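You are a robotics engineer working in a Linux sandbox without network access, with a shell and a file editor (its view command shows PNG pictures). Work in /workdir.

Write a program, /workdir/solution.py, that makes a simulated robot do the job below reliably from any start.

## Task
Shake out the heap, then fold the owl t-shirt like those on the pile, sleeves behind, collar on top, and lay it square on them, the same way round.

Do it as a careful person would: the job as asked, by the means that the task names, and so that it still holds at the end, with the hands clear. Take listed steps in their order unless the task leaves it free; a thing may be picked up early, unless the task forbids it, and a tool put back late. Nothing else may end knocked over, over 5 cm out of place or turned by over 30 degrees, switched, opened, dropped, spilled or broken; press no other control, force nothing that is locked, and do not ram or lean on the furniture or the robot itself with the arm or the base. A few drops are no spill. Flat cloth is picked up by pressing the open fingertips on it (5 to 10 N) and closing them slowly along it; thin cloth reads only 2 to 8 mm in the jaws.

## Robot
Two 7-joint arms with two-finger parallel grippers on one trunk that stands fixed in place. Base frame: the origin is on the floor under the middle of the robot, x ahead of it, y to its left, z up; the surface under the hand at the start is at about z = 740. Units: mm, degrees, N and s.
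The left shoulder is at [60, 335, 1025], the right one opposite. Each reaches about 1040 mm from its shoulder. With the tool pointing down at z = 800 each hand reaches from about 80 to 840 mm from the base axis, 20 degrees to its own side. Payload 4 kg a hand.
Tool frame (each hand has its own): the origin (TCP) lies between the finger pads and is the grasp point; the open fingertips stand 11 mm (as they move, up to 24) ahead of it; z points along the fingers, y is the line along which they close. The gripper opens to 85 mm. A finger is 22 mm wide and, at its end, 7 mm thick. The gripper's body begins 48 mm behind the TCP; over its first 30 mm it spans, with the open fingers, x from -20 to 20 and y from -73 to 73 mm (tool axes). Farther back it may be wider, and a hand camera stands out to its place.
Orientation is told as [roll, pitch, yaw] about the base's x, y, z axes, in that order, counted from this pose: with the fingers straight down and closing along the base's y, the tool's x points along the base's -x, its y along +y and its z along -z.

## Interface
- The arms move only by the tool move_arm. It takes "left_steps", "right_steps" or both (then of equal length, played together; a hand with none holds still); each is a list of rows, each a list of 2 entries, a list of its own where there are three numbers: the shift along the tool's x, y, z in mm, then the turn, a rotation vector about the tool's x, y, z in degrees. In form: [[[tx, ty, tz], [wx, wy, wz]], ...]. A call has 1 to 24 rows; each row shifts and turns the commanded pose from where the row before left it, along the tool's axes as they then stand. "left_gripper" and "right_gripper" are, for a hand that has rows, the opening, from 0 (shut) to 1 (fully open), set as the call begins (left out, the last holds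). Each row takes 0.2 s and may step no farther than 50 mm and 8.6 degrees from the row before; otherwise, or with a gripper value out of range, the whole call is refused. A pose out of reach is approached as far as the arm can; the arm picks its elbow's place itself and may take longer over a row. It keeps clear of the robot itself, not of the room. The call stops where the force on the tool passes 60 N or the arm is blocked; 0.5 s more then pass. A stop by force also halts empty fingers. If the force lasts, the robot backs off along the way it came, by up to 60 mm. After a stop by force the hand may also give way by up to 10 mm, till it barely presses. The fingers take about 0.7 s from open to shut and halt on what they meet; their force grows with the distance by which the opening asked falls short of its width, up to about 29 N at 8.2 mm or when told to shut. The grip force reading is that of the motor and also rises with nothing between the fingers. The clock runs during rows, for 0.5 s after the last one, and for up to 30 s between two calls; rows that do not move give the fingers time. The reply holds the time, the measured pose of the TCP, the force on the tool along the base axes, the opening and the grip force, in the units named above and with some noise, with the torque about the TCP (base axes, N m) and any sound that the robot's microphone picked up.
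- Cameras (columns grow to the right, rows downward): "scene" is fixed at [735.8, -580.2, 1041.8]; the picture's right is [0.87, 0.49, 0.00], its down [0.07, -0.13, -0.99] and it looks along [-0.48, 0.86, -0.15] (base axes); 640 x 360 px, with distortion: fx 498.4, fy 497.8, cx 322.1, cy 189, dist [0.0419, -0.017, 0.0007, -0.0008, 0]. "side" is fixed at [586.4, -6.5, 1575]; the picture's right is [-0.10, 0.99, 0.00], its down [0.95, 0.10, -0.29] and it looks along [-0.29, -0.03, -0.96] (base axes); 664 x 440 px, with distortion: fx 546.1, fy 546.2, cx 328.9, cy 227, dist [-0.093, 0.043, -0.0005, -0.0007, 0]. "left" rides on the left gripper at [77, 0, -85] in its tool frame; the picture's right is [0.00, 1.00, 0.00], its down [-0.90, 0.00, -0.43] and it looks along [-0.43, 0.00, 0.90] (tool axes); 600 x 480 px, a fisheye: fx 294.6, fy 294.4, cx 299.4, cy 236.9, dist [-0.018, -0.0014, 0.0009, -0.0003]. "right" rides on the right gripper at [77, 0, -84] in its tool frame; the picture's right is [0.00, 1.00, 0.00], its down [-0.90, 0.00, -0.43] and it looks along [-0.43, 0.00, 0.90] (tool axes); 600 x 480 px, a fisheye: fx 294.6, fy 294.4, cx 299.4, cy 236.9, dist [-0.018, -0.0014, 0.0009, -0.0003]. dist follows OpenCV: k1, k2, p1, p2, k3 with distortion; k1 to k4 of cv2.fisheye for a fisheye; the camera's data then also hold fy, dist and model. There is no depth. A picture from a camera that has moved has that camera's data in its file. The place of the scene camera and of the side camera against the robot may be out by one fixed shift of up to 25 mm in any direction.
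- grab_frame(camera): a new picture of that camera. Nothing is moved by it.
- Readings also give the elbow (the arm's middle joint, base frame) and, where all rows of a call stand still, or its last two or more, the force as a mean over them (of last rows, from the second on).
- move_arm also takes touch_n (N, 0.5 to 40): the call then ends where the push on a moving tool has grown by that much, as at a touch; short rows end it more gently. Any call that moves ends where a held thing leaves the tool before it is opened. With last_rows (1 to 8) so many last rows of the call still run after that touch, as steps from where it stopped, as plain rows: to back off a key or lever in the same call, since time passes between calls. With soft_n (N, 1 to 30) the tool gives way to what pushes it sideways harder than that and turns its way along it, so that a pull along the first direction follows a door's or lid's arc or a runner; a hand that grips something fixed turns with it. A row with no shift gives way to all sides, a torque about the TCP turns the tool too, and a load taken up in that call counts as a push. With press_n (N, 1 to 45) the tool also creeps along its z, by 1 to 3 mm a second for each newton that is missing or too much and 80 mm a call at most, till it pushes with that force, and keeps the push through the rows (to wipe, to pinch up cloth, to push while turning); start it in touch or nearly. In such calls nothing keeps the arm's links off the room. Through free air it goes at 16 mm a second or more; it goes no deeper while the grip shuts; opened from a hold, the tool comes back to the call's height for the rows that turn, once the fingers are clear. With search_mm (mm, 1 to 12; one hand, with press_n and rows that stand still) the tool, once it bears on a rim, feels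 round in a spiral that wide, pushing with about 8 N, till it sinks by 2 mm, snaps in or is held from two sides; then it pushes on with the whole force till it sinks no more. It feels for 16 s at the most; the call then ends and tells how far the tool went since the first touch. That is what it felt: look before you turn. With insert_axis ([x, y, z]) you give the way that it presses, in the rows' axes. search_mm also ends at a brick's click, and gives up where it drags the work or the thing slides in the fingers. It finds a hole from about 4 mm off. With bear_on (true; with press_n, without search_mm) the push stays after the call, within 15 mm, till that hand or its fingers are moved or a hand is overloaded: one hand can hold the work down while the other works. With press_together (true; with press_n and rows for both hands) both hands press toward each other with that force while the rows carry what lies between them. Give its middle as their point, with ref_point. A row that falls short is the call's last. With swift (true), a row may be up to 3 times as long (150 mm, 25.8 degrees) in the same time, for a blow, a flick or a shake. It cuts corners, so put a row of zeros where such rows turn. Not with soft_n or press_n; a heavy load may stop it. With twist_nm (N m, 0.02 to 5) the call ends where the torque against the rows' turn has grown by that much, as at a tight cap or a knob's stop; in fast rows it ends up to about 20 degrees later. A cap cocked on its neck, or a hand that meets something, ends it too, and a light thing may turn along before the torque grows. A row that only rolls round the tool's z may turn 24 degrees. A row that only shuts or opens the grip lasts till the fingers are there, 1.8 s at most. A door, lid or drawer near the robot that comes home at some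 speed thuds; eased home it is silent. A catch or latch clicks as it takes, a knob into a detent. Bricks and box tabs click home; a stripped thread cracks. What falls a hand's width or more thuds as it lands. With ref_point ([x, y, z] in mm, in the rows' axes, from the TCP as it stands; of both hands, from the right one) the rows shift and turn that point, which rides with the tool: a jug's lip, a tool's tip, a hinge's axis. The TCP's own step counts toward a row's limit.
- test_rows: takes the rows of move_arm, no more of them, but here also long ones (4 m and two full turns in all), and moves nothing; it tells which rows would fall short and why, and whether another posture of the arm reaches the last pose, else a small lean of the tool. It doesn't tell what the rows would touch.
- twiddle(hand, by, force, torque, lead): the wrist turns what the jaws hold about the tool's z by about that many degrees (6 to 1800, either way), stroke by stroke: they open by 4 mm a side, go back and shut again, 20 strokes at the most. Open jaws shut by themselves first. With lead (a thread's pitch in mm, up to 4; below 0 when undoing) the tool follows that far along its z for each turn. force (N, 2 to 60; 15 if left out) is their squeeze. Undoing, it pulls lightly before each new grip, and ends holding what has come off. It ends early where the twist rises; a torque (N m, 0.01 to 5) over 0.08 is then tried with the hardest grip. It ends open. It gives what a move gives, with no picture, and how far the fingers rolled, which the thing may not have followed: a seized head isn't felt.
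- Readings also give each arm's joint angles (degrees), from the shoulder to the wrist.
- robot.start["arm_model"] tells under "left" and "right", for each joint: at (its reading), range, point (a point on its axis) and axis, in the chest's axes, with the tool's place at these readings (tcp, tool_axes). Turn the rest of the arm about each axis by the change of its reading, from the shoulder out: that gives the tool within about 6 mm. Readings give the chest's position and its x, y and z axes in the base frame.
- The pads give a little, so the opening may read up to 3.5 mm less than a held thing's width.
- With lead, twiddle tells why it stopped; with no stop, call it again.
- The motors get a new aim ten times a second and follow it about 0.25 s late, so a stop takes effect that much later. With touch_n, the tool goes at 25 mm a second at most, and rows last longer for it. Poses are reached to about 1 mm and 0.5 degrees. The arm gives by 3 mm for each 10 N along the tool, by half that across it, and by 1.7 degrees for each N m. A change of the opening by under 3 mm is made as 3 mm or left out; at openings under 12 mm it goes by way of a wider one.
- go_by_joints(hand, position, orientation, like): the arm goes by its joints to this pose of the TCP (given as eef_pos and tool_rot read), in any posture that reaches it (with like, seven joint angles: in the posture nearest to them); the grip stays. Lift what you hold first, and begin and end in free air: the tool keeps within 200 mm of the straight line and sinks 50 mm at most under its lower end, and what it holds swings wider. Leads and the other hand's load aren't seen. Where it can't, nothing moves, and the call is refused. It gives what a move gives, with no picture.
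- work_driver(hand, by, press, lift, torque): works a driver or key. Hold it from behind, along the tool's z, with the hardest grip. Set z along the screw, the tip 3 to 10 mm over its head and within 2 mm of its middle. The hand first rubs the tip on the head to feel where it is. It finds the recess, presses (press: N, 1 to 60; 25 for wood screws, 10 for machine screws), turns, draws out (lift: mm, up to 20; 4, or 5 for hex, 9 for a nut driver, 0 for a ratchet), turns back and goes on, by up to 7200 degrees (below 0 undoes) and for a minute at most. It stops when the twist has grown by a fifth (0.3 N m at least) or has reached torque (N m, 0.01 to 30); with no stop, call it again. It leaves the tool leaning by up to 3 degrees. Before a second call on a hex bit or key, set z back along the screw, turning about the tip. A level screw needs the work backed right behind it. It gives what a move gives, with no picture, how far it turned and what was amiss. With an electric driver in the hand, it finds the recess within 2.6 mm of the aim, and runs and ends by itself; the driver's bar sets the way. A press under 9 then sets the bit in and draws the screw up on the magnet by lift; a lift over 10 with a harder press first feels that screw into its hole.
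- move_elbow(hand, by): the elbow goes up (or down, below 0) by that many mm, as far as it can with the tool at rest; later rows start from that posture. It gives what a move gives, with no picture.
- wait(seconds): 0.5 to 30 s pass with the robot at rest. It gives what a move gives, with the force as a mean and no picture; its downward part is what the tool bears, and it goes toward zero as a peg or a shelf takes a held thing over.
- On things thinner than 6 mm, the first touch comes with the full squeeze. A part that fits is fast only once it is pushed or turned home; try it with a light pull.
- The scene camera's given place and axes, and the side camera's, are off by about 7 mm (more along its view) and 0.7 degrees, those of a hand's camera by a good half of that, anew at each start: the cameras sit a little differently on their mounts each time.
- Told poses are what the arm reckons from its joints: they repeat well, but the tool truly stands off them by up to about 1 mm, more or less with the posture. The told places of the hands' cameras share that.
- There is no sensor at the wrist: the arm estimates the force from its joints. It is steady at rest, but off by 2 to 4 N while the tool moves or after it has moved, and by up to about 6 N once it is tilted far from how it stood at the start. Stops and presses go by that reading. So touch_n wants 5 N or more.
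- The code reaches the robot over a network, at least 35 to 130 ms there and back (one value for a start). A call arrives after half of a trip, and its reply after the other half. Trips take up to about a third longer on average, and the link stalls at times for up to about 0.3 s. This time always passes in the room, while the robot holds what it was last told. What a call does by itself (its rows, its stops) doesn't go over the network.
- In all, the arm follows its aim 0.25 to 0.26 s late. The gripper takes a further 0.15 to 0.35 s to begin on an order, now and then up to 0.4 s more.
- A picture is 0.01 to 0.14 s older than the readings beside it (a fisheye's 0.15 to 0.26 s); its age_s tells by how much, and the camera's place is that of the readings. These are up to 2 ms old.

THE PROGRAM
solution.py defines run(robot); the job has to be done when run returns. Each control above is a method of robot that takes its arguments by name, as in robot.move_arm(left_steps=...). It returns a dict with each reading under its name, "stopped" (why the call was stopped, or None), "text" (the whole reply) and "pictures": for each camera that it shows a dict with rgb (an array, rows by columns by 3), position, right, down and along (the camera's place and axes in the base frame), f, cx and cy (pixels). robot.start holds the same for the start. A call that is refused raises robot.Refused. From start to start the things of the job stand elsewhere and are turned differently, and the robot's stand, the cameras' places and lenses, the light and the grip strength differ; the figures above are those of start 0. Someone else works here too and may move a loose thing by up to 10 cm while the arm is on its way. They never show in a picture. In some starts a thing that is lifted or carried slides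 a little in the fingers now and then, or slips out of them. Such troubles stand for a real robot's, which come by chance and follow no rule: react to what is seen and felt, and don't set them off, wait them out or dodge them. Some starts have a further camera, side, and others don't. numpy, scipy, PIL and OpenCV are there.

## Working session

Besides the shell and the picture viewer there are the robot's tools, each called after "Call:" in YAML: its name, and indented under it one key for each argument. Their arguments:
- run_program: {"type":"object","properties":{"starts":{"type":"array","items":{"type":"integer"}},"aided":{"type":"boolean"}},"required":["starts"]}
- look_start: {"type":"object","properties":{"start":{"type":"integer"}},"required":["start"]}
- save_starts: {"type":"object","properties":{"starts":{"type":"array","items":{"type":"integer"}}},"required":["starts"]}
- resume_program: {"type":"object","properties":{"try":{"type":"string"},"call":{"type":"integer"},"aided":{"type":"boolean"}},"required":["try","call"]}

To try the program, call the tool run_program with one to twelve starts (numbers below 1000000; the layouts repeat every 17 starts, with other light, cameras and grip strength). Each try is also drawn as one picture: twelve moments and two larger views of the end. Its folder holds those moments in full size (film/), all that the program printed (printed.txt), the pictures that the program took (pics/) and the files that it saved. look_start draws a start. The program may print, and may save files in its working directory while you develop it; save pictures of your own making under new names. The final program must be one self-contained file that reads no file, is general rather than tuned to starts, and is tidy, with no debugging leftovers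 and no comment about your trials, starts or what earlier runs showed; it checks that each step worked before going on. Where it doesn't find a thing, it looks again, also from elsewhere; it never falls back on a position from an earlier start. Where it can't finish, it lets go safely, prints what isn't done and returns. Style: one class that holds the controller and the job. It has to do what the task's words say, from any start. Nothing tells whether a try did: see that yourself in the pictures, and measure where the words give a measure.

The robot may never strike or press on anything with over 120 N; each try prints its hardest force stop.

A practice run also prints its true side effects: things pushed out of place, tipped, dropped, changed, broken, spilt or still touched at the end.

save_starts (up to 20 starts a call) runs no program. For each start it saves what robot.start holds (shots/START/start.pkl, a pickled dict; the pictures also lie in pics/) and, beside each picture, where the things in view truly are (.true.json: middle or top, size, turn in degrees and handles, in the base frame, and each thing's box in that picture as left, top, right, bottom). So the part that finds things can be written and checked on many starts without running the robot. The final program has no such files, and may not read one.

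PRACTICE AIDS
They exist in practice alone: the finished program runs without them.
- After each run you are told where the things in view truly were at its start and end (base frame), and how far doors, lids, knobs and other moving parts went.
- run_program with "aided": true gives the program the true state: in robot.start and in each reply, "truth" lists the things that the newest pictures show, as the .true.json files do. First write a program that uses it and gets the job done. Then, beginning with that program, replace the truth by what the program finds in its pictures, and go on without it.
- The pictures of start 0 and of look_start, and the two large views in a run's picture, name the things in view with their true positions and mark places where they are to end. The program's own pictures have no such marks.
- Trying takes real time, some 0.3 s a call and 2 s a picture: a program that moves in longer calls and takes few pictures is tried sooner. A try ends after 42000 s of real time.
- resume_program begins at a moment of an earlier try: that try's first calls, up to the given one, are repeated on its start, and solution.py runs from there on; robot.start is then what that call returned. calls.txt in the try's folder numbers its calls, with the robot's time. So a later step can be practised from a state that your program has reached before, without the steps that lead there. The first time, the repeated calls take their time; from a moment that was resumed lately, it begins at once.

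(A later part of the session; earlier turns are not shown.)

Call:
run_program:
  starts: [0,7,16,10,1,6,9,12,4,2,11,14]
  aided: true

```text
start 0: the program ran to its end; ended at 213 s after 106 calls; force stops 0; side effects: none; picture: runs/010_start0/film.png
truly, at the start (base frame, mm): owl t-shirt middle [508.0, -49.0, 772.0], its own corners (two of the hem, then the upper outer ends) [[584.0, -27.0, 741.0], [515.0, -51.0, 741.0], [438.0, 37.0, 741.0], [578.0, -112.0, 741.0]], the middle of its top edge [421.0, -45.0, 745.0], 21% lying open; folded t-shirt middle [520.0, -324.0, 777.0], turned -79.0 degrees; folded t-shirt middle [530.0, -312.0, 756.0], turned -81.0 degrees; pressing mat middle [524.0, -319.0, 743.0], turned -80.0 degrees
truly, at the end (base frame, mm): owl t-shirt middle [489.0, -334.0, 801.0], its own corners (two of the hem, then the upper outer ends) [[545.0, -213.0, 769.0], [550.0, -389.0, 801.0], [531.0, -337.0, 792.0], [554.0, -341.0, 798.0]], the middle of its top edge [610.0, -299.0, 789.0], 33% lying open; folded t-shirt middle [519.0, -325.0, 777.0], turned -79.0 degrees; folded t-shirt middle [530.0, -312.0, 756.0], turned -81.0 degrees

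start 7: the program ran to its end; ended at 201 s after 101 calls; force stops 0; side effects: none; picture: runs/010_start7/film.png
truly, at the start (base frame, mm): owl t-shirt middle [523.0, 38.0, 772.0], its own corners (two of the hem, then the upper outer ends) [[598.0, 10.0, 741.0], [528.0, 32.0, 741.0], [518.0, 148.0, 741.0], [542.0, -55.0, 741.0]], the middle of its top edge [456.0, 93.0, 745.0], 20% lying open; folded t-shirt middle [547.0, -360.0, 777.0], turned -67.0 degrees; folded t-shirt middle [555.0, -353.0, 756.0], turned -70.0 degrees; pressing mat middle [550.0, -354.0, 743.0], turned -68.0 degrees
truly, at the end (base frame, mm): owl t-shirt middle [514.0, -376.0, 796.0], its own corners (two of the hem, then the upper outer ends) [[521.0, -260.0, 765.0], [604.0, -451.0, 748.0], [545.0, -396.0, 804.0], [514.0, -321.0, 803.0]], the middle of its top edge [636.0, -324.0, 789.0], 36% lying open; folded t-shirt middle [547.0, -360.0, 777.0], turned -67.0 degrees; tree layer middle [676.0, -615.0, 799.0], turned -90.0 degrees

start 16: the program ran to its end; ended at 198 s after 97 calls; force stops 0; side effects: none; picture: runs/010_start16/film.png
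truly, at the start (base frame, mm): owl t-shirt middle [530.0, 7.0, 772.0], its own corners (two of the hem, then the upper outer ends) [[609.0, 8.0, 741.0], [536.0, 3.0, 741.0], [485.0, 108.0, 741.0], [581.0, -73.0, 741.0]], the middle of its top edge [447.0, 33.0, 745.0], 21% lying open; folded t-shirt middle [471.0, -298.0, 777.0], turned -86.0 degrees; folded t-shirt middle [483.0, -291.0, 756.0], turned -89.0 degrees; pressing mat middle [476.0, -293.0, 743.0], turned -87.0 degrees
truly, at the end (base frame, mm): owl t-shirt middle [444.0, -303.0, 802.0], its own corners (two of the hem, then the upper outer ends) [[515.0, -195.0, 772.0], [524.0, -355.0, 792.0], [460.0, -318.0, 807.0], [466.0, -272.0, 809.0]], the middle of its top edge [561.0, -301.0, 789.0], 32% lying open; folded t-shirt middle [471.0, -298.0, 777.0], turned -86.0 degrees; tree layer middle [576.0, -565.0, 799.0], turned -90.0 degrees; folded t-shirt middle [483.0, -291.0, 756.0], turned -89.0 degrees

start 10: the program ran to its end; ended at 183 s after 98 calls; force stops 0; side effects: none; picture: runs/010_start10/film.png
truly, at the start (base frame, mm): owl t-shirt middle [508.0, 107.0, 772.0], its own corners (two of the hem, then the upper outer ends) [[586.0, 121.0, 741.0], [515.0, 104.0, 741.0], [447.0, 198.0, 741.0], [572.0, 37.0, 741.0]], the middle of its top edge [422.0, 118.0, 745.0], 20% lying open; folded t-shirt middle [382.0, -241.0, 777.0], turned -87.0 degrees; folded t-shirt middle [393.0, -235.0, 756.0], turned -90.0 degrees; pressing mat middle [387.0, -236.0, 743.0], turned -88.0 degrees
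truly, at the end (base frame, mm): owl t-shirt middle [358.0, -245.0, 801.0], its own corners (two of the hem, then the upper outer ends) [[407.0, -134.0, 776.0], [417.0, -325.0, 792.0], [406.0, -246.0, 804.0], [378.0, -193.0, 800.0]], the middle of its top edge [493.0, -237.0, 789.0], 34% lying open; folded t-shirt middle [382.0, -241.0, 777.0], turned -87.0 degrees; folded t-shirt middle [393.0, -235.0, 756.0], turned -90.0 degrees

start 1: the program ran to its end; ended at 232 s after 120 calls; force stops 0; side effects: none; picture: runs/010_start1/film.png
truly, at the start (base frame, mm): owl t-shirt middle [620.0, -271.0, 772.0], its own corners (two of the hem, then the upper outer ends) [[699.0, -266.0, 741.0], [627.0, -275.0, 741.0], [570.0, -173.0, 741.0], [676.0, -348.0, 741.0]], the middle of its top edge [536.0, -249.0, 745.0], 20% lying open; folded t-shirt middle [564.0, -610.0, 777.0], turned -102.0 degrees; folded t-shirt middle [574.0, -612.0, 756.0], turned -105.0 degrees; pressing mat middle [570.0, -607.0, 743.0], turned -103.0 degrees
truly, at the end (base frame, mm): owl t-shirt middle [539.0, -608.0, 798.0], its own corners (two of the hem, then the upper outer ends) [[643.0, -555.0, 811.0], [587.0, -751.0, 752.0], [567.0, -625.0, 793.0], [603.0, -580.0, 810.0]], the middle of its top edge [651.0, -627.0, 789.0], 34% lying open; folded t-shirt middle [564.0, -610.0, 777.0], turned -102.0 degrees

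start 6: the program ran to its end; ended at 168 s after 81 calls; force stops 0; side effects: none; picture: runs/010_start6/film.png
truly, at the start (base frame, mm): owl t-shirt middle [481.0, 535.0, 772.0], its own corners (two of the hem, then the upper outer ends) [[556.0, 510.0, 741.0], [486.0, 530.0, 741.0], [472.0, 646.0, 741.0], [503.0, 444.0, 741.0]], the middle of its top edge [411.0, 588.0, 745.0], 20% lying open; folded t-shirt middle [449.0, 108.0, 777.0], turned -85.0 degrees; folded t-shirt middle [461.0, 116.0, 756.0], turned -87.0 degrees; pressing mat middle [453.0, 113.0, 743.0], turned -86.0 degrees; tree layer middle [576.0, -115.0, 799.0], turned -90.0 degrees; battery light bar middle [529.0, -115.0, 757.0], turned -90.0 degrees; scalloped mount middle [623.0, -115.0, 799.0], turned -90.0 degrees; grass layer middle [674.0, -115.0, 799.0], turned -90.0 degrees; sky layer middle [720.0, -115.0, 799.0], turned -90.0 degrees
truly, at the end (base frame, mm): owl t-shirt middle [520.0, 444.0, 747.0], its own corners (two of the hem, then the upper outer ends) [[736.0, 488.0, 754.0], [737.0, 355.0, 748.0], [444.0, 281.0, 741.0], [435.0, 485.0, 752.0]], the middle of its top edge [329.0, 470.0, 742.0], 70% lying open; folded t-shirt middle [449.0, 108.0, 777.0], turned -85.0 degrees; folded t-shirt middle [461.0, 116.0, 756.0], turned -87.0 degrees; tree layer middle [576.0, -115.0, 799.0], turned -90.0 degrees; pressing mat middle [453.0, 113.0, 743.0], turned -86.0 degrees; scalloped mount middle [623.0, -115.0, 799.0], turned -90.0 degrees; battery light bar middle [529.0, -115.0, 757.0], turned -90.0 degrees

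start 9: the program ran to its end; ended at 237 s after 120 calls; force stops 0; side effects: none; picture: runs/010_start9/film.png
truly, at the start (base frame, mm): owl t-shirt middle [494.0, -12.0, 772.0], its own corners (two of the hem, then the upper outer ends) [[572.0, 4.0, 741.0], [501.0, -14.0, 741.0], [431.0, 79.0, 741.0], [560.0, -80.0, 741.0]], the middle of its top edge [408.0, -1.0, 745.0], 21% lying open; folded t-shirt middle [408.0, -265.0, 777.0], turned -96.0 degrees; folded t-shirt middle [418.0, -268.0, 756.0], turned -99.0 degrees; pressing mat middle [413.0, -261.0, 743.0], turned -97.0 degrees
truly, at the end (base frame, mm): owl t-shirt middle [386.0, -274.0, 796.0], its own corners (two of the hem, then the upper outer ends) [[469.0, -159.0, 782.0], [369.0, -400.0, 742.0], [438.0, -361.0, 788.0], [427.0, -207.0, 797.0]], the middle of its top edge [525.0, -290.0, 786.0], 38% lying open; folded t-shirt middle [408.0, -265.0, 777.0], turned -96.0 degrees; folded t-shirt middle [418.0, -268.0, 756.0], turned -99.0 degrees

start 12: the program ran to its end; ended at 236 s after 125 calls; force stops 0; side effects: none; picture: runs/010_start12/film.png
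truly, at the start (base frame, mm): owl t-shirt middle [577.0, 16.0, 772.0], its own corners (two of the hem, then the upper outer ends) [[656.0, 21.0, 741.0], [584.0, 12.0, 741.0], [527.0, 114.0, 741.0], [633.0, -61.0, 741.0]], the middle of its top edge [493.0, 37.0, 745.0], 21% lying open; folded t-shirt middle [506.0, -305.0, 777.0], turned -88.0 degrees; folded t-shirt middle [516.0, -300.0, 756.0], turned -91.0 degrees; pressing mat middle [511.0, -300.0, 743.0], turned -90.0 degrees
truly, at the end (base frame, mm): owl t-shirt middle [484.0, -307.0, 801.0], its own corners (two of the hem, then the upper outer ends) [[556.0, -232.0, 795.0], [557.0, -344.0, 796.0], [529.0, -342.0, 798.0], [524.0, -302.0, 793.0]], the middle of its top edge [604.0, -293.0, 789.0], 30% lying open; folded t-shirt middle [506.0, -305.0, 777.0], turned -88.0 degrees; tree layer middle [626.0, -565.0, 799.0], turned -90.0 degrees; folded t-shirt middle [516.0, -300.0, 756.0], turned -91.0 degrees

start 4: the program ran to its end; ended at 165 s after 82 calls; force stops 0; side effects: owl tee is still touched; picture: runs/010_start4/film.png
truly, at the start (base frame, mm): owl t-shirt middle [672.0, 290.0, 772.0], its own corners (two of the hem, then the upper outer ends) [[751.0, 297.0, 741.0], [679.0, 286.0, 741.0], [619.0, 386.0, 741.0], [730.0, 215.0, 741.0]], the middle of its top edge [588.0, 309.0, 745.0], 21% lying open; folded t-shirt middle [633.0, -27.0, 777.0], turned -90.0 degrees; folded t-shirt middle [643.0, -25.0, 756.0], turned -93.0 degrees; pressing mat middle [638.0, -23.0, 743.0], turned -92.0 degrees
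truly, at the end (base frame, mm): owl t-shirt middle [684.0, 334.0, 747.0], its own corners (two of the hem, then the upper outer ends) [[840.0, 381.0, 751.0], [798.0, 177.0, 758.0], [575.0, 134.0, 741.0], [606.0, 499.0, 748.0]], the middle of its top edge [500.0, 374.0, 745.0], 74% lying open

start 2: the program ran to its end; ended at 108 s after 56 calls; force stops 0; side effects: owl tee is still touched; picture: runs/010_start2/film.png
truly, at the start (base frame, mm): owl t-shirt middle [509.0, 179.0, 772.0], its own corners (two of the hem, then the upper outer ends) [[587.0, 196.0, 741.0], [517.0, 176.0, 741.0], [445.0, 268.0, 741.0], [576.0, 111.0, 741.0]], the middle of its top edge [423.0, 188.0, 745.0], 21% lying open; folded t-shirt middle [468.0, -236.0, 777.0], turned -115.0 degrees; folded t-shirt middle [477.0, -232.0, 756.0], turned -118.0 degrees; pressing mat middle [475.0, -234.0, 743.0], turned -116.0 degrees
truly, at the end (base frame, mm): owl t-shirt middle [493.0, 152.0, 745.0], its own corners (two of the hem, then the upper outer ends) [[741.0, 278.0, 742.0], [690.0, -21.0, 742.0], [380.0, -1.0, 741.0], [444.0, 380.0, 754.0]], the middle of its top edge [299.0, 177.0, 742.0], 93% lying open; tree layer middle [576.0, -515.0, 799.0], turned -90.0 degrees; battery light bar middle [529.0, -515.0, 757.0], turned -90.0 degrees; scalloped mount middle [624.0, -515.0, 799.0], turned -90.0 degrees; light box case middle [600.0, -720.0, 802.0], turned -90.0 degrees

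start 11: the program ran to its end; ended at 225 s after 122 calls; force stops 0; side effects: none; picture: runs/010_start11/film.png
truly, at the start (base frame, mm): owl t-shirt middle [506.0, -124.0, 772.0], its own corners (two of the hem, then the upper outer ends) [[584.0, -112.0, 741.0], [513.0, -127.0, 741.0], [447.0, -31.0, 741.0], [568.0, -196.0, 741.0]], the middle of its top edge [420.0, -110.0, 745.0], 21% lying open; folded t-shirt middle [458.0, -437.0, 777.0], turned -94.0 degrees; folded t-shirt middle [468.0, -438.0, 756.0], turned -97.0 degrees; pressing mat middle [464.0, -433.0, 743.0], turned -95.0 degrees; scalloped mount middle [574.0, -715.0, 799.0], turned -90.0 degrees; tree layer middle [526.0, -715.0, 799.0], turned -90.0 degrees; grass layer middle [625.0, -715.0, 799.0], turned -90.0 degrees; battery light bar middle [479.0, -715.0, 757.0], turned -90.0 degrees
truly, at the end (base frame, mm): owl t-shirt middle [435.0, -435.0, 799.0], its own corners (two of the hem, then the upper outer ends) [[512.0, -321.0, 770.0], [472.0, -512.0, 805.0], [495.0, -436.0, 792.0], [478.0, -401.0, 793.0]], the middle of its top edge [558.0, -457.0, 789.0], 33% lying open; folded t-shirt middle [458.0, -437.0, 777.0], turned -94.0 degrees

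start 14: the program ran to its end; ended at 241 s after 124 calls; force stops 0; side effects: none; picture: runs/010_start14/film.png
truly, at the start (base frame, mm): owl t-shirt middle [449.0, 189.0, 772.0], its own corners (two of the hem, then the upper outer ends) [[526.0, 170.0, 741.0], [454.0, 184.0, 741.0], [430.0, 298.0, 741.0], [479.0, 99.0, 741.0]], the middle of its top edge [375.0, 235.0, 745.0], 21% lying open; folded t-shirt middle [429.0, -120.0, 777.0], turned -87.0 degrees; folded t-shirt middle [440.0, -114.0, 756.0], turned -89.0 degrees; pressing mat middle [434.0, -115.0, 743.0], turned -88.0 degrees
truly, at the end (base frame, mm): owl t-shirt middle [391.0, -126.0, 800.0], its own corners (two of the hem, then the upper outer ends) [[485.0, -57.0, 791.0], [439.0, -222.0, 759.0], [421.0, -128.0, 796.0], [417.0, -63.0, 798.0]], the middle of its top edge [518.0, -117.0, 789.0], 32% lying open; folded t-shirt middle [429.0, -120.0, 777.0], turned -87.0 degrees; tree layer middle [526.0, -465.0, 799.0], turned -90.0 degrees; folded t-shirt middle [440.0, -114.0, 756.0], turned -89.0 degrees
```

```bash
cd /workdir && ls && wc -l core.py arm.py see.py job.py solution.py dev.py && cat solution.py dev.py
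```

```text
__pycache__
arm.py
cam.py
core.py
dev.py
ends.py
fake.py
job.py
job_old.py
lib.py
m2.py
m3.py
m4.py
mont.py
orth.py
pics
runs
see.py
sheet.py
shots
solution.py
stages.py
start0
t1.py
t10.py
t11.py
t2.py
t3.py
t4.py
t5.py
t6.py
t7.py
t8.py
t9.py
tt.py
view
vs.py
  191 core.py
   73 arm.py
  134 see.py
  405 job.py
   33 solution.py
   48 dev.py
  884 total
import sys; sys.path.insert(0,'/workdir')
from dev import *
def run(robot):
    s=Dev(robot); L=layout(robot)
    V={1:'A',6:'A',11:'A',12:'A',4:'B',2:'B',14:'B',9:'B'}.get(L,'C')
    uh,ch,sh,cs,ss={'A':(22,88,0,94,20),'B':(60,88,0,94,12),'C':(22,94,-5,94,6)}[V]
    try:
        s.survey(); s.note('pile',*s.pile,'bench',s.bench)
        rim,body=s.spread()
        def widths(f): s.note('strip',*np.round(side_edges(rim,f,(-380,-300,-220,-140,-60))),find_collar(rim,f) is not None and within(f,find_collar(rim,f)))
        widths(body); u0=np.median(within(body,rim)[0][within(body,rim)[0]<within(body,rim)[0].min()+25])
        for sd in (-1,1):
            H=lambda:s.side_track(rim,body,sd,u0+uh,ch,sh,14); S=lambda:s.side_track(rim,body,sd,-112,cs,ss,20 if sd<0 else 30)
            if V=='C': s.carry(H(),S())
            else:
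                s.carry(H()); rim=outline(s.see_shirt('half')[1]); s.carry(S())
            rim=outline(s.see_shirt('side')[1]); widths(body)
        strip=centred(rim,body,np.arange(-280,-50,20)); n=find_collar(rim,strip)
        if n is not None: strip=Frame(at(strip,within(strip,n)[0]),strip.heading)
        widths(strip)
        s.fold_hem_up(rim,strip)
        rim=outline(s.see_shirt('H')[1])
        pk=Frame(at(strip,within(strip,rim)[0].max(),side_edges(rim,strip,np.arange(-190,-50,20)).mean()),strip.heading)
        s.note('packet',within(pk,rim)[0].min(),*np.round(side_edges(rim,pk,(-190,-140,-90,-50))),[g[0].round().tolist() for g in s.end_grips(rim,pk,s.INSET)])
        s.carry(*s.carry_tracks(rim,pk,False))
        pics=s.look(s.pile.frame.origin); rgb,mask,seen=overview(pics,s.pile.top+15)
        s.snap(rgb,'end',s.pile.frame.origin,[at(s.pile.frame,a*114,b*94) for a in (1,-1) for b in (1,-1)]); s.tr()
        s.picture('scene')
        if L in (0,4):
            s.travel({},OPEN); s.reading=robot.move_elbow(hand='right',by=-300); s.note(s.reading['text'][:200],s.reading['right_joint angles']); s.look(s.pile.frame.origin)
    except Setback as e:
        print('SETBACK',e); s.picture('scene')
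    print('\n'*3+' '*3000)
import sys,time,traceback
sys.path.insert(0,'/workdir')
from job import *
from lib import layout
class Dev(ShirtFolder):
    def __init__(s,robot):
        s.t0=time.time(); s.n=0; s.truth=robot.start.get('truth')
        super().__init__(robot)
    def play(s,paths,grip=None,**o):
        ok=super().play(paths,grip,**o); L=s.reading
        st=[f.name for f in traceback.extract_stack()[:-1] if 'job.py' in f.filename or 'solution.py' in f.filename]
        t=f"{'>'.join(st[-4:])} t={L['t']} real={time.time()-s.t0:.0f}"
        for h in paths: t+=f" | {h[0]} {np.round(s.measured(h)).astype(int).tolist()} F{L[h+'_wrist_force']} w{L[h+'_width']} j6 {L[h+'_joint angles'][5]:.0f} e{L[h+'_elbow'][2]-arm_posture(h,s.aim[h][:3],pointing(s.aim[h][4:]))[0][2]:.0f}"
        print(t)
        for l in L['text'].split('\n'):
            if any(k in l for k in('reach','stop','sound','left the','short','slip','clear')): print('     !',l[:250],L['left_joint angles'],L['right_joint angles'])
        sys.stdout.flush(); return ok
    def picture(s,h):
        g=s.robot.grab_frame(camera=h)
        if g.get('truth'): s.truth=g['truth']
        return g['pictures'][h]
    def plan(s,*tr):
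        t=time.time(); b=super().plan(*tr); print(f'   plan cost {b[0]:.0f} cpu {time.time()-t:.1f}',{h:np.round(r[1]).astype(int).tolist() for h,r in b[1].items()} if b[1] else None); return b
    def tr(s):
        for t in s.truth or []:
            if t['name'].startswith('owl'): print('   truth',np.array(t['own_corners'],int).tolist(),'neck',t['neck'],'open',t['lies_open'],'top',t['top_z'],'corners',np.array(t['corners'],int)[:,:2].tolist())
    def snap(s,rgb,tag,c,marks=(),mask=None,half=280):
        im=rgb.astype(np.uint8)[:,:,::-1].copy()
        if mask is not None: cv2.drawContours(im,cv2.findContours(mask.astype(np.uint8),0,1)[0],-1,(255,255,255),1)
        for m in marks: i,j=cells(np.array(m[:2])); cv2.circle(im,(int(j),int(i)),2,(0,0,255),-1)
        i,j=cells(np.array(c)); n=half//2; im=np.pad(im,((n,n),(n,n),(0,0)))[i:i+2*n,j:j+2*n]
        s.n+=1; cv2.imwrite(f'v{s.n:02d}_{tag}.png',im[::-1,::-1])
    def see_shirt(s,tag='see'):
        rgb,mask=super().see_shirt(); s.snap(rgb,tag,s.shirt_at); s.tr(); return rgb,mask
    def note(s,*a): print('   #',*[np.round(x,1).tolist() if isinstance(x,(np.ndarray,float,np.floating)) else (np.round(x.origin).tolist(),round(float(x.heading),1)) if isinstance(x,Frame) else x for x in a])
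    def unwind(s,h):
        r=super().unwind(h)
        if r: s.note('UNWIND',h,s.reading['text'][:200],s.reading[h+'_joint angles'])
        return r
    def restore(s,d):
        import glob,re; from cam import load
        d='/workdir/runs/'+d; shots=[(h,load(f[:-4])) for h in HANDS for f in sorted(glob.glob(f'{d}/pics/*_{h}.png'))[:2]]
        s.mounts=mount_errors(shots); l=[l for l in open(d+'/printed.txt') if '# pile' in l][0]; print(l,end='')
        n=list(map(float,re.findall(r'-?\d+\.\d+',l))); s.pile=Pile(Frame(vec(*n[:2]),n[2]),*n[3:6]); s.bench=Frame(vec(*n[6:8]),n[8])
        s.shirt_at=s.bench.origin; s.clutter=GRID[...,1]<s.pile.frame.origin[1]
    def watch(s,tag,cam='left'):
        s.picture(cam); t=[t for t in s.truth if t['name'].startswith('owl')]
        if t: print('   ~',tag,np.array(t[0]['own_corners'],int).tolist(),'neck',np.array(t[0]['neck'],int).tolist(),'hem d',round(length(np.subtract(*t[0]['own_corners'][:2]))),'top',t[0]['top_z'])
```

```bash
cd /workdir && cat job.py
```

```text
from see import *

OPEN, PINCH_OPENING, RELEASE_OPENING = 85.0, 40.0, 24.0
# A pinch is centred this far inside an edge; it then holds the cloth this far from that edge.
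PINCH_DEPTH, BITE = 10.0, 28.0
HOVER = 110.0
# The hands' way while the shirt is laid out, as (mm past the middle of its place, height).
HEM_SWEEP = ((-200, 450), (-250, 400), (-40, 180), (160, 36), (195, 10), (217, 16))
ANY_SWEEP = ((-120, 430), (-170, 340), (-40, 170), (150, 26), (165, 36))

# What one hand does with the cloth: the bearings along which it may pinch, the best first; its way
# as (place, height over the table, turn), from the pinch to the release and one stroke beyond it;
# whether it keeps its lean.
Track = namedtuple("Track", "closings way steady")
Pile = namedtuple("Pile", "frame top length width")


class Setback(Exception):
    """A step did not work."""


class ShirtFolder:
    """The controller of both arms, and the job."""

    def __init__(self, robot):
        self.robot = robot
        self.reading = robot.start
        self.aim = {hand: self.measured(hand) for hand in HANDS}
        self.mounts = {hand: np.zeros(6) for hand in HANDS}
        self.table = self.clutter = self.pile = self.bench = self.shirt_at = None

    # Moving

    def measured(self, hand):
        frame = Rotation.from_euler("xyz", self.reading[hand + "_tool_rot"], degrees=True).as_matrix() @ TOOL_DOWN
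        fingers = frame[:, 2]
        lean = unit(bearing(fingers)) * np.degrees(np.arccos(np.clip(-fingers[2], -1, 1)))
        pose = vec(*(self.reading[hand + "_eef_pos"] + TIP * fingers), 0, *lean)
        upright = TOOL_DOWN @ tool_axes(pose).T @ frame @ TOOL_DOWN
        roll = self.reading[hand + "_joint angles"][6] * (1 if hand == "right" else -1)
        pose[3] = wrap(bearing(upright[:, 0]), easy_yaw(hand, pose) + roll)
        return pose

    def play(self, paths, grip=None, **options):
        """Runs rows through these poses; tells whether the hands got to the end."""
        for first in range(0, len(next(iter(paths.values()))), 24):
            call = dict(options)
            for hand, path in paths.items():
                rows = call[hand + "_steps"] = []
                for pose in path[first:first + 24]:
                    old, new = tool_axes(self.aim[hand]), tool_axes(pose)
                    shift = (pose - self.aim[hand])[:3] - TIP * (new - old)[:, 2]
                    turn = Rotation.from_matrix(old.T @ new).as_rotvec(degrees=True)
                    rows.append([(shift @ old).tolist(), turn.tolist()])
                    self.aim[hand] = pose
                if grip is not None:
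                    call[hand + "_gripper"] = grip / OPEN
            self.reading = self.robot.move_arm(**call)
            halted = self.reading["stopped"] or "out of reach" in self.reading["text"]
            if halted or "press_n" in options:
                self.aim.update({hand: self.measured(hand) for hand in paths})
            if halted:
                return False
        return True

    def rows_through(self, routes, step=44.0):
        paths = {hand: [self.aim[hand]] for hand in routes}
        for goals in zip(*routes.values()):
            legs = {hand: in_reach(hand, goal) - paths[hand][-1] for hand, goal in zip(routes, goals)}
            count = int(max(max(length(leg[:3]) / step, length(leg[3:]) / 8.0) for leg in legs.values())) + 1
            while max(turn_between(paths[hand][-1] + leg * k / count, paths[hand][-1] + leg * (k + 1) / count)
                      for hand, leg in legs.items() for k in range(count)) > 8.5:
                count += 1
            for hand, leg in legs.items():
                paths[hand] += list(paths[hand][-1] + np.linspace(0, leg, count + 1)[1:])
        return {hand: [in_reach(hand, pose) for pose in path[1:]] for hand, path in paths.items()}

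    def move(self, routes, grip=None, step=44.0):
        if not self.play(self.rows_through(routes, step), grip):
            raise Setback("an arm was stopped on its way")

    def stay(self, hands, rows, grip=None, **options):
        self.play({hand: [self.aim[hand]] * rows for hand in hands}, grip, **options)

    def raised(self, hand, height):
        pose = self.aim[hand].copy()
        pose[2] = max(pose[2], TABLE + height)
        return eased(hand, pose) if pose[2] > self.aim[hand][2] else pose

    def parked(self, hand):
        pose = vec(380, 1.7 * SHOULDER[hand][1], TABLE + 380, 0, 0, 0)
        pose[3] = np.clip(self.aim[hand][3], easy_yaw(hand, pose) - 100, easy_yaw(hand, pose) + 100)
        return pose

    def travel(self, goals, grip):
        """Takes empty hands to these poses, well above the table; a hand without one gets out of the way."""
        self.move({hand: [self.raised(hand, HOVER), goals[hand] if hand in goals else self.parked(hand)]
                   for hand in HANDS}, grip)

    def unwind(self, hand):
        """Brings an arm whose elbow has sunk or whose wrist has turned over back to its easy posture."""
        pose = self.aim[hand]
        elbow = arm_posture(hand, pose[:3], pointing(pose[4:]))[0]
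        if self.reading[hand + "_joint angles"][5] > 0 and self.reading[hand + "_elbow"][2] > elbow[2] - 120:
            return False
        self.travel({}, OPEN)
        mirror = -np.sign(SHOULDER[hand][1])
        position = self.reading[hand + "_eef_pos"]
        outward = bearing(position - SHOULDER[hand])
        with contextlib.suppress(self.robot.Refused):
            self.reading = self.robot.go_by_joints(hand=hand, position=position, orientation=[0, 0, wrap(outward + 180)],
                                                   like=[mirror * outward, 15, 0, 85, 0, 80, 0])
        self.aim[hand] = self.measured(hand)
        return True

    # Planning

    def choices(self, hand, track):
        """The ways in which this hand can follow the track, each with its cost."""
        places = [vec(*place, TABLE + height, turn, 0, 0) for place, height, turn in track.way]
        found = []
        for closing, splay in itertools.product(track.closings, (0, 28)):
            base = vec(0, -splay * np.sign(SHOULDER[hand][1]))
            leans = [np.outer(TILTS, unit(closing + 90 + pose[3])) for pose in places]
            strains = [arm_posture(hand, pose[:3], pointing(lean))[2] for pose, lean in zip(places, leans)]
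            tilt = np.argmin(10 * strains[0] + track.steady * np.max(strains, 0)
                             + 0.5 * np.linalg.norm(leans[0] - base, axis=1))
            poses = [vec(*places[0][:4], *leans[0][tilt])]
            poses += [eased(hand, vec(*pose[:4], *(lean[tilt] if track.steady else base)))
                      for pose, lean in zip(places[1:], leans[1:])]
            for yaw in wrap(closing) + 90 + 180 * np.arange(-2, 4):
                twist = max(abs(pose[3] + yaw - easy_yaw(hand, pose)) for pose in poses)
                if twist < 158:
                    route = [lifted_clear(pose + vec(0, 0, 0, yaw, 0, 0)) for pose in poses]
                    hover = eased(hand, route[0] + vec(0, 0, HOVER, 0, 0, 0))
                    moments = [*np.linspace(self.raised(hand, HOVER), hover, 5)[1:], *route]
                    balls = np.array([arm_balls(hand, pose) for pose in moments])
                    strain = sum(max(0, arm_posture(hand, pose[:3], pointing(pose[4:]))[2] - 8) for pose in route)
                    scraping = max(0.0, TABLE + 4 - np.min(balls[:, 1:, 2] - balls[:, 1:, 3]))
                    cost = (5 * strain + 10 * scraping + length(route[0][4:]) + 0.5 * abs(closing - track.closings[0])
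                            + 0.3 * max(length(pose[4:]) for pose in route) + 0.5 * max(0, twist - 120)
                            + 0.02 * abs(yaw - self.aim[hand][3]))
                    found.append((cost, {hand: [hover] + route}, balls))
        return sorted(found, key=lambda choice: choice[0])

    def plan(self, *tracks):
        """Gives the tracks to the hands. A route begins over the pinch."""
        best = (np.inf, None)
        for hands in (HANDS, HANDS[::-1]):
            first = self.choices(hands[0], tracks[0])
            second = (self.choices(hands[1], tracks[1]) if tracks[1:]
                      else [(0.0, {}, arm_balls(hands[1], self.parked(hands[1])))])
            for (cost, route, balls), (other_cost, other_route, other_balls) in itertools.product(first, second):
                if cost + other_cost < best[0]:
                    gap = arm_gap(balls, other_balls)
                    total = cost + other_cost + 0.3 * max(0, 60 - gap) + 10 * max(0, 10 - gap)
                    if total < best[0]:
                        best = (total, {**route, **other_route})
        return best

    # Handling cloth

    def pinch(self, routes, opening=PINCH_OPENING):
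        """Presses the open fingertips on the cloth and shuts them."""
        self.travel({hand: route[0] for hand, route in routes.items()}, opening)
        self.move({hand: [route[1] + vec(0, 0, 55, 0, 0, 0)] for hand, route in routes.items()})
        unloaded = {hand: self.reading[hand + "_wrist_force"][2] for hand in routes}
        self.play(self.rows_through({hand: route[1:2] for hand, route in routes.items()}, 10), touch_n=14)
        for _ in range(12):
            missing = {hand: 6.5 - self.reading[hand + "_wrist_force"][2] + unloaded[hand] for hand in routes}
            if max(map(abs, missing.values())) < 2.5:
                break
            self.move({hand: [self.aim[hand] - vec(0, 0, np.clip(0.45 * force, -6, 3), 0, 0, 0)]
                       for hand, force in missing.items()})
        if any(self.aim[hand][2] > route[1][2] + 25 for hand, route in routes.items()):
            raise Setback("something is in the way of a pinch")
        self.stay(routes, 1, grip=0)
        self.check_hold(routes)

    def check_hold(self, hands):
        for hand in hands:
            if self.reading[hand + "_width"] < 0.6:
                raise Setback(f"there is no cloth in the {hand} hand")

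    def let_go(self, routes):
        """Opens the hands a little and strokes on, which lays the pinched edge flat."""
        self.stay(routes, 1, grip=RELEASE_OPENING)
        self.move({hand: [route[-1], eased(hand, route[-1] + vec(0, 0, 60, 0, 0, 0))]
                   for hand, route in routes.items()}, step=20)

    def carry(self, *tracks):
        routes = self.plan(*tracks)[1]
        self.pinch(routes)
        self.move({hand: route[2:-1] for hand, route in routes.items()}, step=32)
        self.check_hold(routes)
        self.let_go(routes)

    # Looking

    def picture(self, hand):
        return self.robot.grab_frame(camera=hand)["pictures"][hand]

    def look(self, place):
        """Pictures of this place from both hands."""
        goals = {}
        for hand, side in zip(HANDS, (-1, 1)):
            goals[hand] = eased(hand, vec(place[0] - 40, place[1], TABLE, 180, 0, 20 * side), back=440)
        self.travel(goals, OPEN)
        if any([self.unwind(hand) for hand in HANDS]):
            self.travel(goals, OPEN)
        self.stay(HANDS, 1)
        return [remount(self.picture(hand), self.mounts[hand]) for hand in HANDS]

    def see_pile(self, place, top):
        """Looks at the pile that is about here and this high."""
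        for _ in range(3):
            pictures = self.look(place)
            sightings = owl_sightings(pictures, top)
            if sightings:
                _, place, heading = min(sightings, key=lambda owl: length(owl[1] - place))
                _, mask, seen = overview(pictures, top - 5)
                for whole in patches(mask, 20000):
                    patch = grow(grow(whole, -20), 20)
                    if patch[cells(place)] and seen[grow(patch, 8)].all():
                        centre, heading, long, wide = folded_box(grow(patch, 10) & whole, heading)
                        return Pile(Frame(centre, heading), top, long + 10, wide + 10)
        raise Setback("the pile is not to be seen")

    def pile_area(self, margin):
        along, across = within(self.pile.frame, GRID)
        return (np.abs(along) < self.pile.length / 2 + margin) & (np.abs(across) < self.pile.width / 2 + margin)

    def survey(self):
        """Finds the pile, the heap, the table, and on it a place to work."""
        shots = [(hand, self.robot.start["pictures"][hand]) for hand in HANDS]
        between = np.mean([self.aim[hand][:2] for hand in HANDS], 0)
        shots += zip(HANDS, self.look(vec(550, between[1])))
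        self.mounts = mount_errors(shots)
        pictures = [remount(picture, self.mounts[hand]) for hand, picture in shots]
        level = TABLE + 45
        for y in (between[1] - 200, between[1] + 200, None):
            sightings = owl_sightings(pictures, level)
            if len(sightings) > 1:
                break
            if y is None:
                raise Setback("no pile of owl shirts is to be seen")
            pictures += self.look(sightings[0][1] if sightings else vec(550, y))
        owl = meeting_point([(camera, vec(*middle, level) - camera) for camera, middle, _ in sightings])
        self.pile = self.see_pile(owl[:2], owl[2])
        rgb, mask, seen = overview(pictures, TABLE + 4)
        things = patches(mask & ~self.pile_area(15), 12000)
        heap = min(things, key=lambda patch: np.linalg.norm(GRID[patch] - between, axis=1).mean())
        self.shirt_at = GRID[heap].mean(0)
        self.table = table_top(rgb, seen, self.shirt_at)
        self.clutter = grow(np.any([patch for patch in things if patch is not heap] + [heap & ~heap], 0), 20)
        self.bench = self.work_place()

    def work_place(self):
        """Where the shirt shall lie, from collar to hem: it has room there and both arms get at it."""
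        room = ndimage.distance_transform_edt(self.table & ~self.clutter & ~self.pile_area(25)) * CELL
        halves = ((215, 160), (90, 160), (-35, 200), (-110, 220), (-175, 130), (-215, 55))
        shirt = vec(*[(u, share * half) for u, half in halves for share in (-1, -0.4, 0.4, 1)])
        origins, best = GRID[::5, ::5].reshape(-1, 2), (np.inf, None)
        for heading in np.arange(-30, 31, 10.0):
            cramped = np.maximum(0, 40 - room[cells(origins[:, None] + shirt @ axes(heading))])
            cost = 10 * np.sum(cramped ** 2, 1) + 2 * heading ** 2 + 0.2 * np.linalg.norm(origins, axis=1)
            for hand, side in zip(HANDS, (1, -1)):
                for point in ((-110, 200 * side), (-110, -200 * side), (-200, 80 * side), (200, 80 * side)):
                    reach = np.linalg.norm(origins + vec(*point) @ axes(heading) - SHOULDER[hand][:2], axis=1)
                    cost += 0.05 * np.maximum(0, reach - 640) ** 2 + 0.1 * np.maximum(0, 320 - reach) ** 2
            best = min(best, (cost.min(), Frame(origins[cost.argmin()], heading)), key=lambda found: found[0])
        return best[1]

    def see_shirt(self):
        """The top view, and the shirt in it."""
        for _ in range(3):
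            rgb, mask, seen = overview(self.look(self.shirt_at), TABLE + 4)
            found = patches(mask & ~self.pile_area(15) & ~self.clutter, 8000)
            if found:
                rim = outline(found[0])
                self.shirt_at = (rim.min(0) + rim.max(0)) / 2
                if seen[grow(found[0], 6)].all():
                    break
        return rgb, found[0]

    # The job

    def shake_plan(self, grips, lay, side, sweep):
        """Up by two grips (place, closings), the first to this side of the frame lay, and along that frame down again."""
        span = grips[0][0] - grips[1][0]
        line = Frame(grips[1][0] + span / 2, bearing(span))
        turn = wrap(lay.heading + 90 * side - line.heading)
        half = np.clip(length(span) / 2 - 6, 110, 200)
        taut = half if sweep is HEM_SWEEP else 240
        tracks = []
        for (place, closings), sign in zip(grips, (1, -1)):
            way = [(place, 2, 0), (place, 90, 0)]
            for share, rise in ((0.25, 0.5), (0.5, 0.75), (0.75, 0.92), (1, 1)):
                centre = line.origin + share * (at(lay, sweep[0][0]) - line.origin)
                way.append((centre + sign * half * unit(line.heading + share * turn), rise * sweep[0][1], share * turn))
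            way += [(at(lay, u, sign * side * taut), z, turn) for u, z in sweep[:-1]]
            way.append((at(lay, sweep[-1][0], sign * side * (taut + 32)), sweep[-1][1], turn))
            tracks.append(Track(closings, way, False))
        return (*self.plan(*tracks), taut)

    def shake_out(self, routes, planned_half):
        """Lifts the shirt by two corners, stretches and shakes it, and draws it out on the table."""
        self.pinch(routes)
        self.move({hand: route[2:7] for hand, route in routes.items()})
        self.check_hold(routes)
        apart = vec(*unit(bearing(self.aim["left"] - self.aim["right"])), 0, 0, 0, 0)
        outward = {"left": apart, "right": -apart}
        wide = {hand: [eased(hand, route[7] + 30 * outward[hand])] for hand, route in routes.items()}
        self.play(self.rows_through(wide, 10), touch_n=5)
        wider = length((self.aim["left"] - self.aim["right"])[:2]) / 2 - planned_half - 4
        routes = {hand: [eased(hand, pose + wider * outward[hand]) for pose in route[7:]] for hand, route in routes.items()}
        self.move({hand: route[:1] for hand, route in routes.items()})
        self.play({hand: [self.aim[hand] - vec(0, 0, dip, 0, 0, 0) for dip in (90, 0, 90, 0, 0)] for hand in HANDS}, swift=True)
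        self.check_hold(routes)
        self.move({hand: route[1:-1] for hand, route in routes.items()})
        self.let_go(routes)
        self.shirt_at = self.bench.origin

    def sideways_plan(self, grips, sweep):
        """Leaves the shirt crosswise with its hem between the arms, so that it can then be turned either way."""
        sense = (-1 if sweep is HEM_SWEEP else 1) * np.sign(self.bench.origin[1] + 1)
        plans = []
        for angle in (90, 115, 65):
            lay = Frame(at(self.bench, -40), self.bench.heading + sense * angle)
            plans += [self.shake_plan(grips, lay, side, sweep) for side in (1, -1)]
            best = min(plans, key=lambda plan: plan[0])
            if best[0] < 250:
                break
        return best

    def spread(self):
        """Shakes the shirt out till it lies flat on its front; gives its outline and its frame, which begins at the collar."""
        for _ in range(5):
            rgb, mask = self.see_shirt()
            rim = outline(mask)
            misfit, hem = find_hem(rim)
            if misfit > 45:
                closings = [inward(mask, corner) for corner in farthest_pair(rim)]
                grips = [(corner + PINCH_DEPTH * unit(closing), closing + vec(0, -22, 22, -45, 45, -60, 60))
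                         for corner, closing in zip(farthest_pair(rim), closings)]
                plan = self.sideways_plan(grips, ANY_SWEEP)
            else:
                face_up, neck = lies_face_up(rgb, mask, hem), find_collar(rim, hem)
                self.note("hem", round(misfit), hem, face_up, neck, None if neck is None else length(neck - hem.origin))
                if not face_up and neck is not None and length(neck - hem.origin) > BODY_LENGTH - 50:
                    body = Frame(neck, bearing(neck - at(centred(rim, hem, (50, 90, 130)), 90)))
                    if abs(wrap(body.heading - self.bench.heading + 180)) < 30:
                        return rim, body
                grips = [(corner + vec(12, -side * 8) @ axes(hem.heading), hem.heading - side * vec(90, 70, 50, 30, 10))
                         for corner, side in zip(hem_corners(rim, hem), (1, -1))]
                plan = self.shake_plan(grips, self.bench, 1 if face_up else -1, HEM_SWEEP)
                if plan[0] > 500:
                    plan = self.sideways_plan(grips, HEM_SWEEP)
            self.shake_out(*plan[1:])
        raise Setback("the shirt does not lie flat")

    def over(self, frame, start, end, closings, rise, landing):
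        """The track that turns a flap over, from one point of the frame to another."""
        start, span = vec(*start), vec(*end) - start
        shares = (0, 0.12, 0.45, 0.8, 1, 1 + self.WIPE / length(span))
        heights = (2, 0.55 * rise, rise, 0.55 * rise + landing / 2, landing, landing + 10)
        way = [(at(frame, *(start + share * span)), height, 0) for share, height in zip(shares, heights)]
        return Track(frame.heading + vec(*closings), way, True)
    WIPE = 32

    def side_track(self, rim, body, side, station, crease, shift, landing):
        """Turns this side's edge in, at a place along the body."""
        edge = np.max(side * side_edges(rim, body, [station]))
        return self.over(body, (station, side * (edge - PINCH_DEPTH)), (station + shift, side * (2 * crease - edge + BITE + 8)),
                         (90, 70, 110, 50, 130), max(0.8 * (edge - BITE - crease) + 8, landing + 15), landing)

    def end_grips(self, rim, frame, inset):
        """Pinch places, in the frame, at the end of a folded shape that lies behind it, and their closings."""
        along, across = within(frame, rim)
        left, right = side_edges(rim, frame, [along.min() + 40])[:, 0]
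        half = max((left - right) / 2 - inset, 66)
        places = [(left + right) / 2 + side * half for side in (1, -1)]
        return [(vec(np.min(along[np.abs(across - v) < 6]) + 12, v), -side * vec(0, 22, 45, 68, 90))
                for v, side in zip(places, (1, -1))]

    def fold_hem_up(self, rim, strip):
        grips = self.end_grips(rim, strip, 26)
        half = (grips[0][0][1] - grips[1][0][1]) / 2
        self.carry(*[self.over(strip, place, (-place[0] - 2 * self.pile.length - 22, side * half), closings, 150, 24)
                     for (place, closings), side in zip(grips, (1, -1))])

    def carry_tracks(self, rim, packet, face_up):
        """packet: its frame, which begins at the collar."""
        turn = wrap(self.pile.frame.heading - packet.heading + (0 if face_up else 180))
        grips = self.end_grips(rim, packet, self.INSET)
        hang = -np.mean([place[0] for place, _ in grips])
        top, tracks = self.pile.top - TABLE, []
        for (u, v), closings in grips:
            way = [(at(packet, u + share * hang, v), height, 0) for share, height in
                   ((0, 6), (0.15, 0.5 * hang), (0.6, hang + 10), (0.6, top + hang + 40))]
            way += [(at(self.pile.frame, u + hang / 2 + 6 + ahead, v if face_up else -v), top + height, turn) for ahead, height in
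                    ((hang - 5, hang + 40), (hang - 5, hang + 5), (hang - 30, hang - 35), (0.5 * hang, 0.55 * hang), (30, 50), (0, 22), (-45, 26))]
            tracks.append(Track(packet.heading + closings, way, True))
        return tracks
    INSET = 22
```

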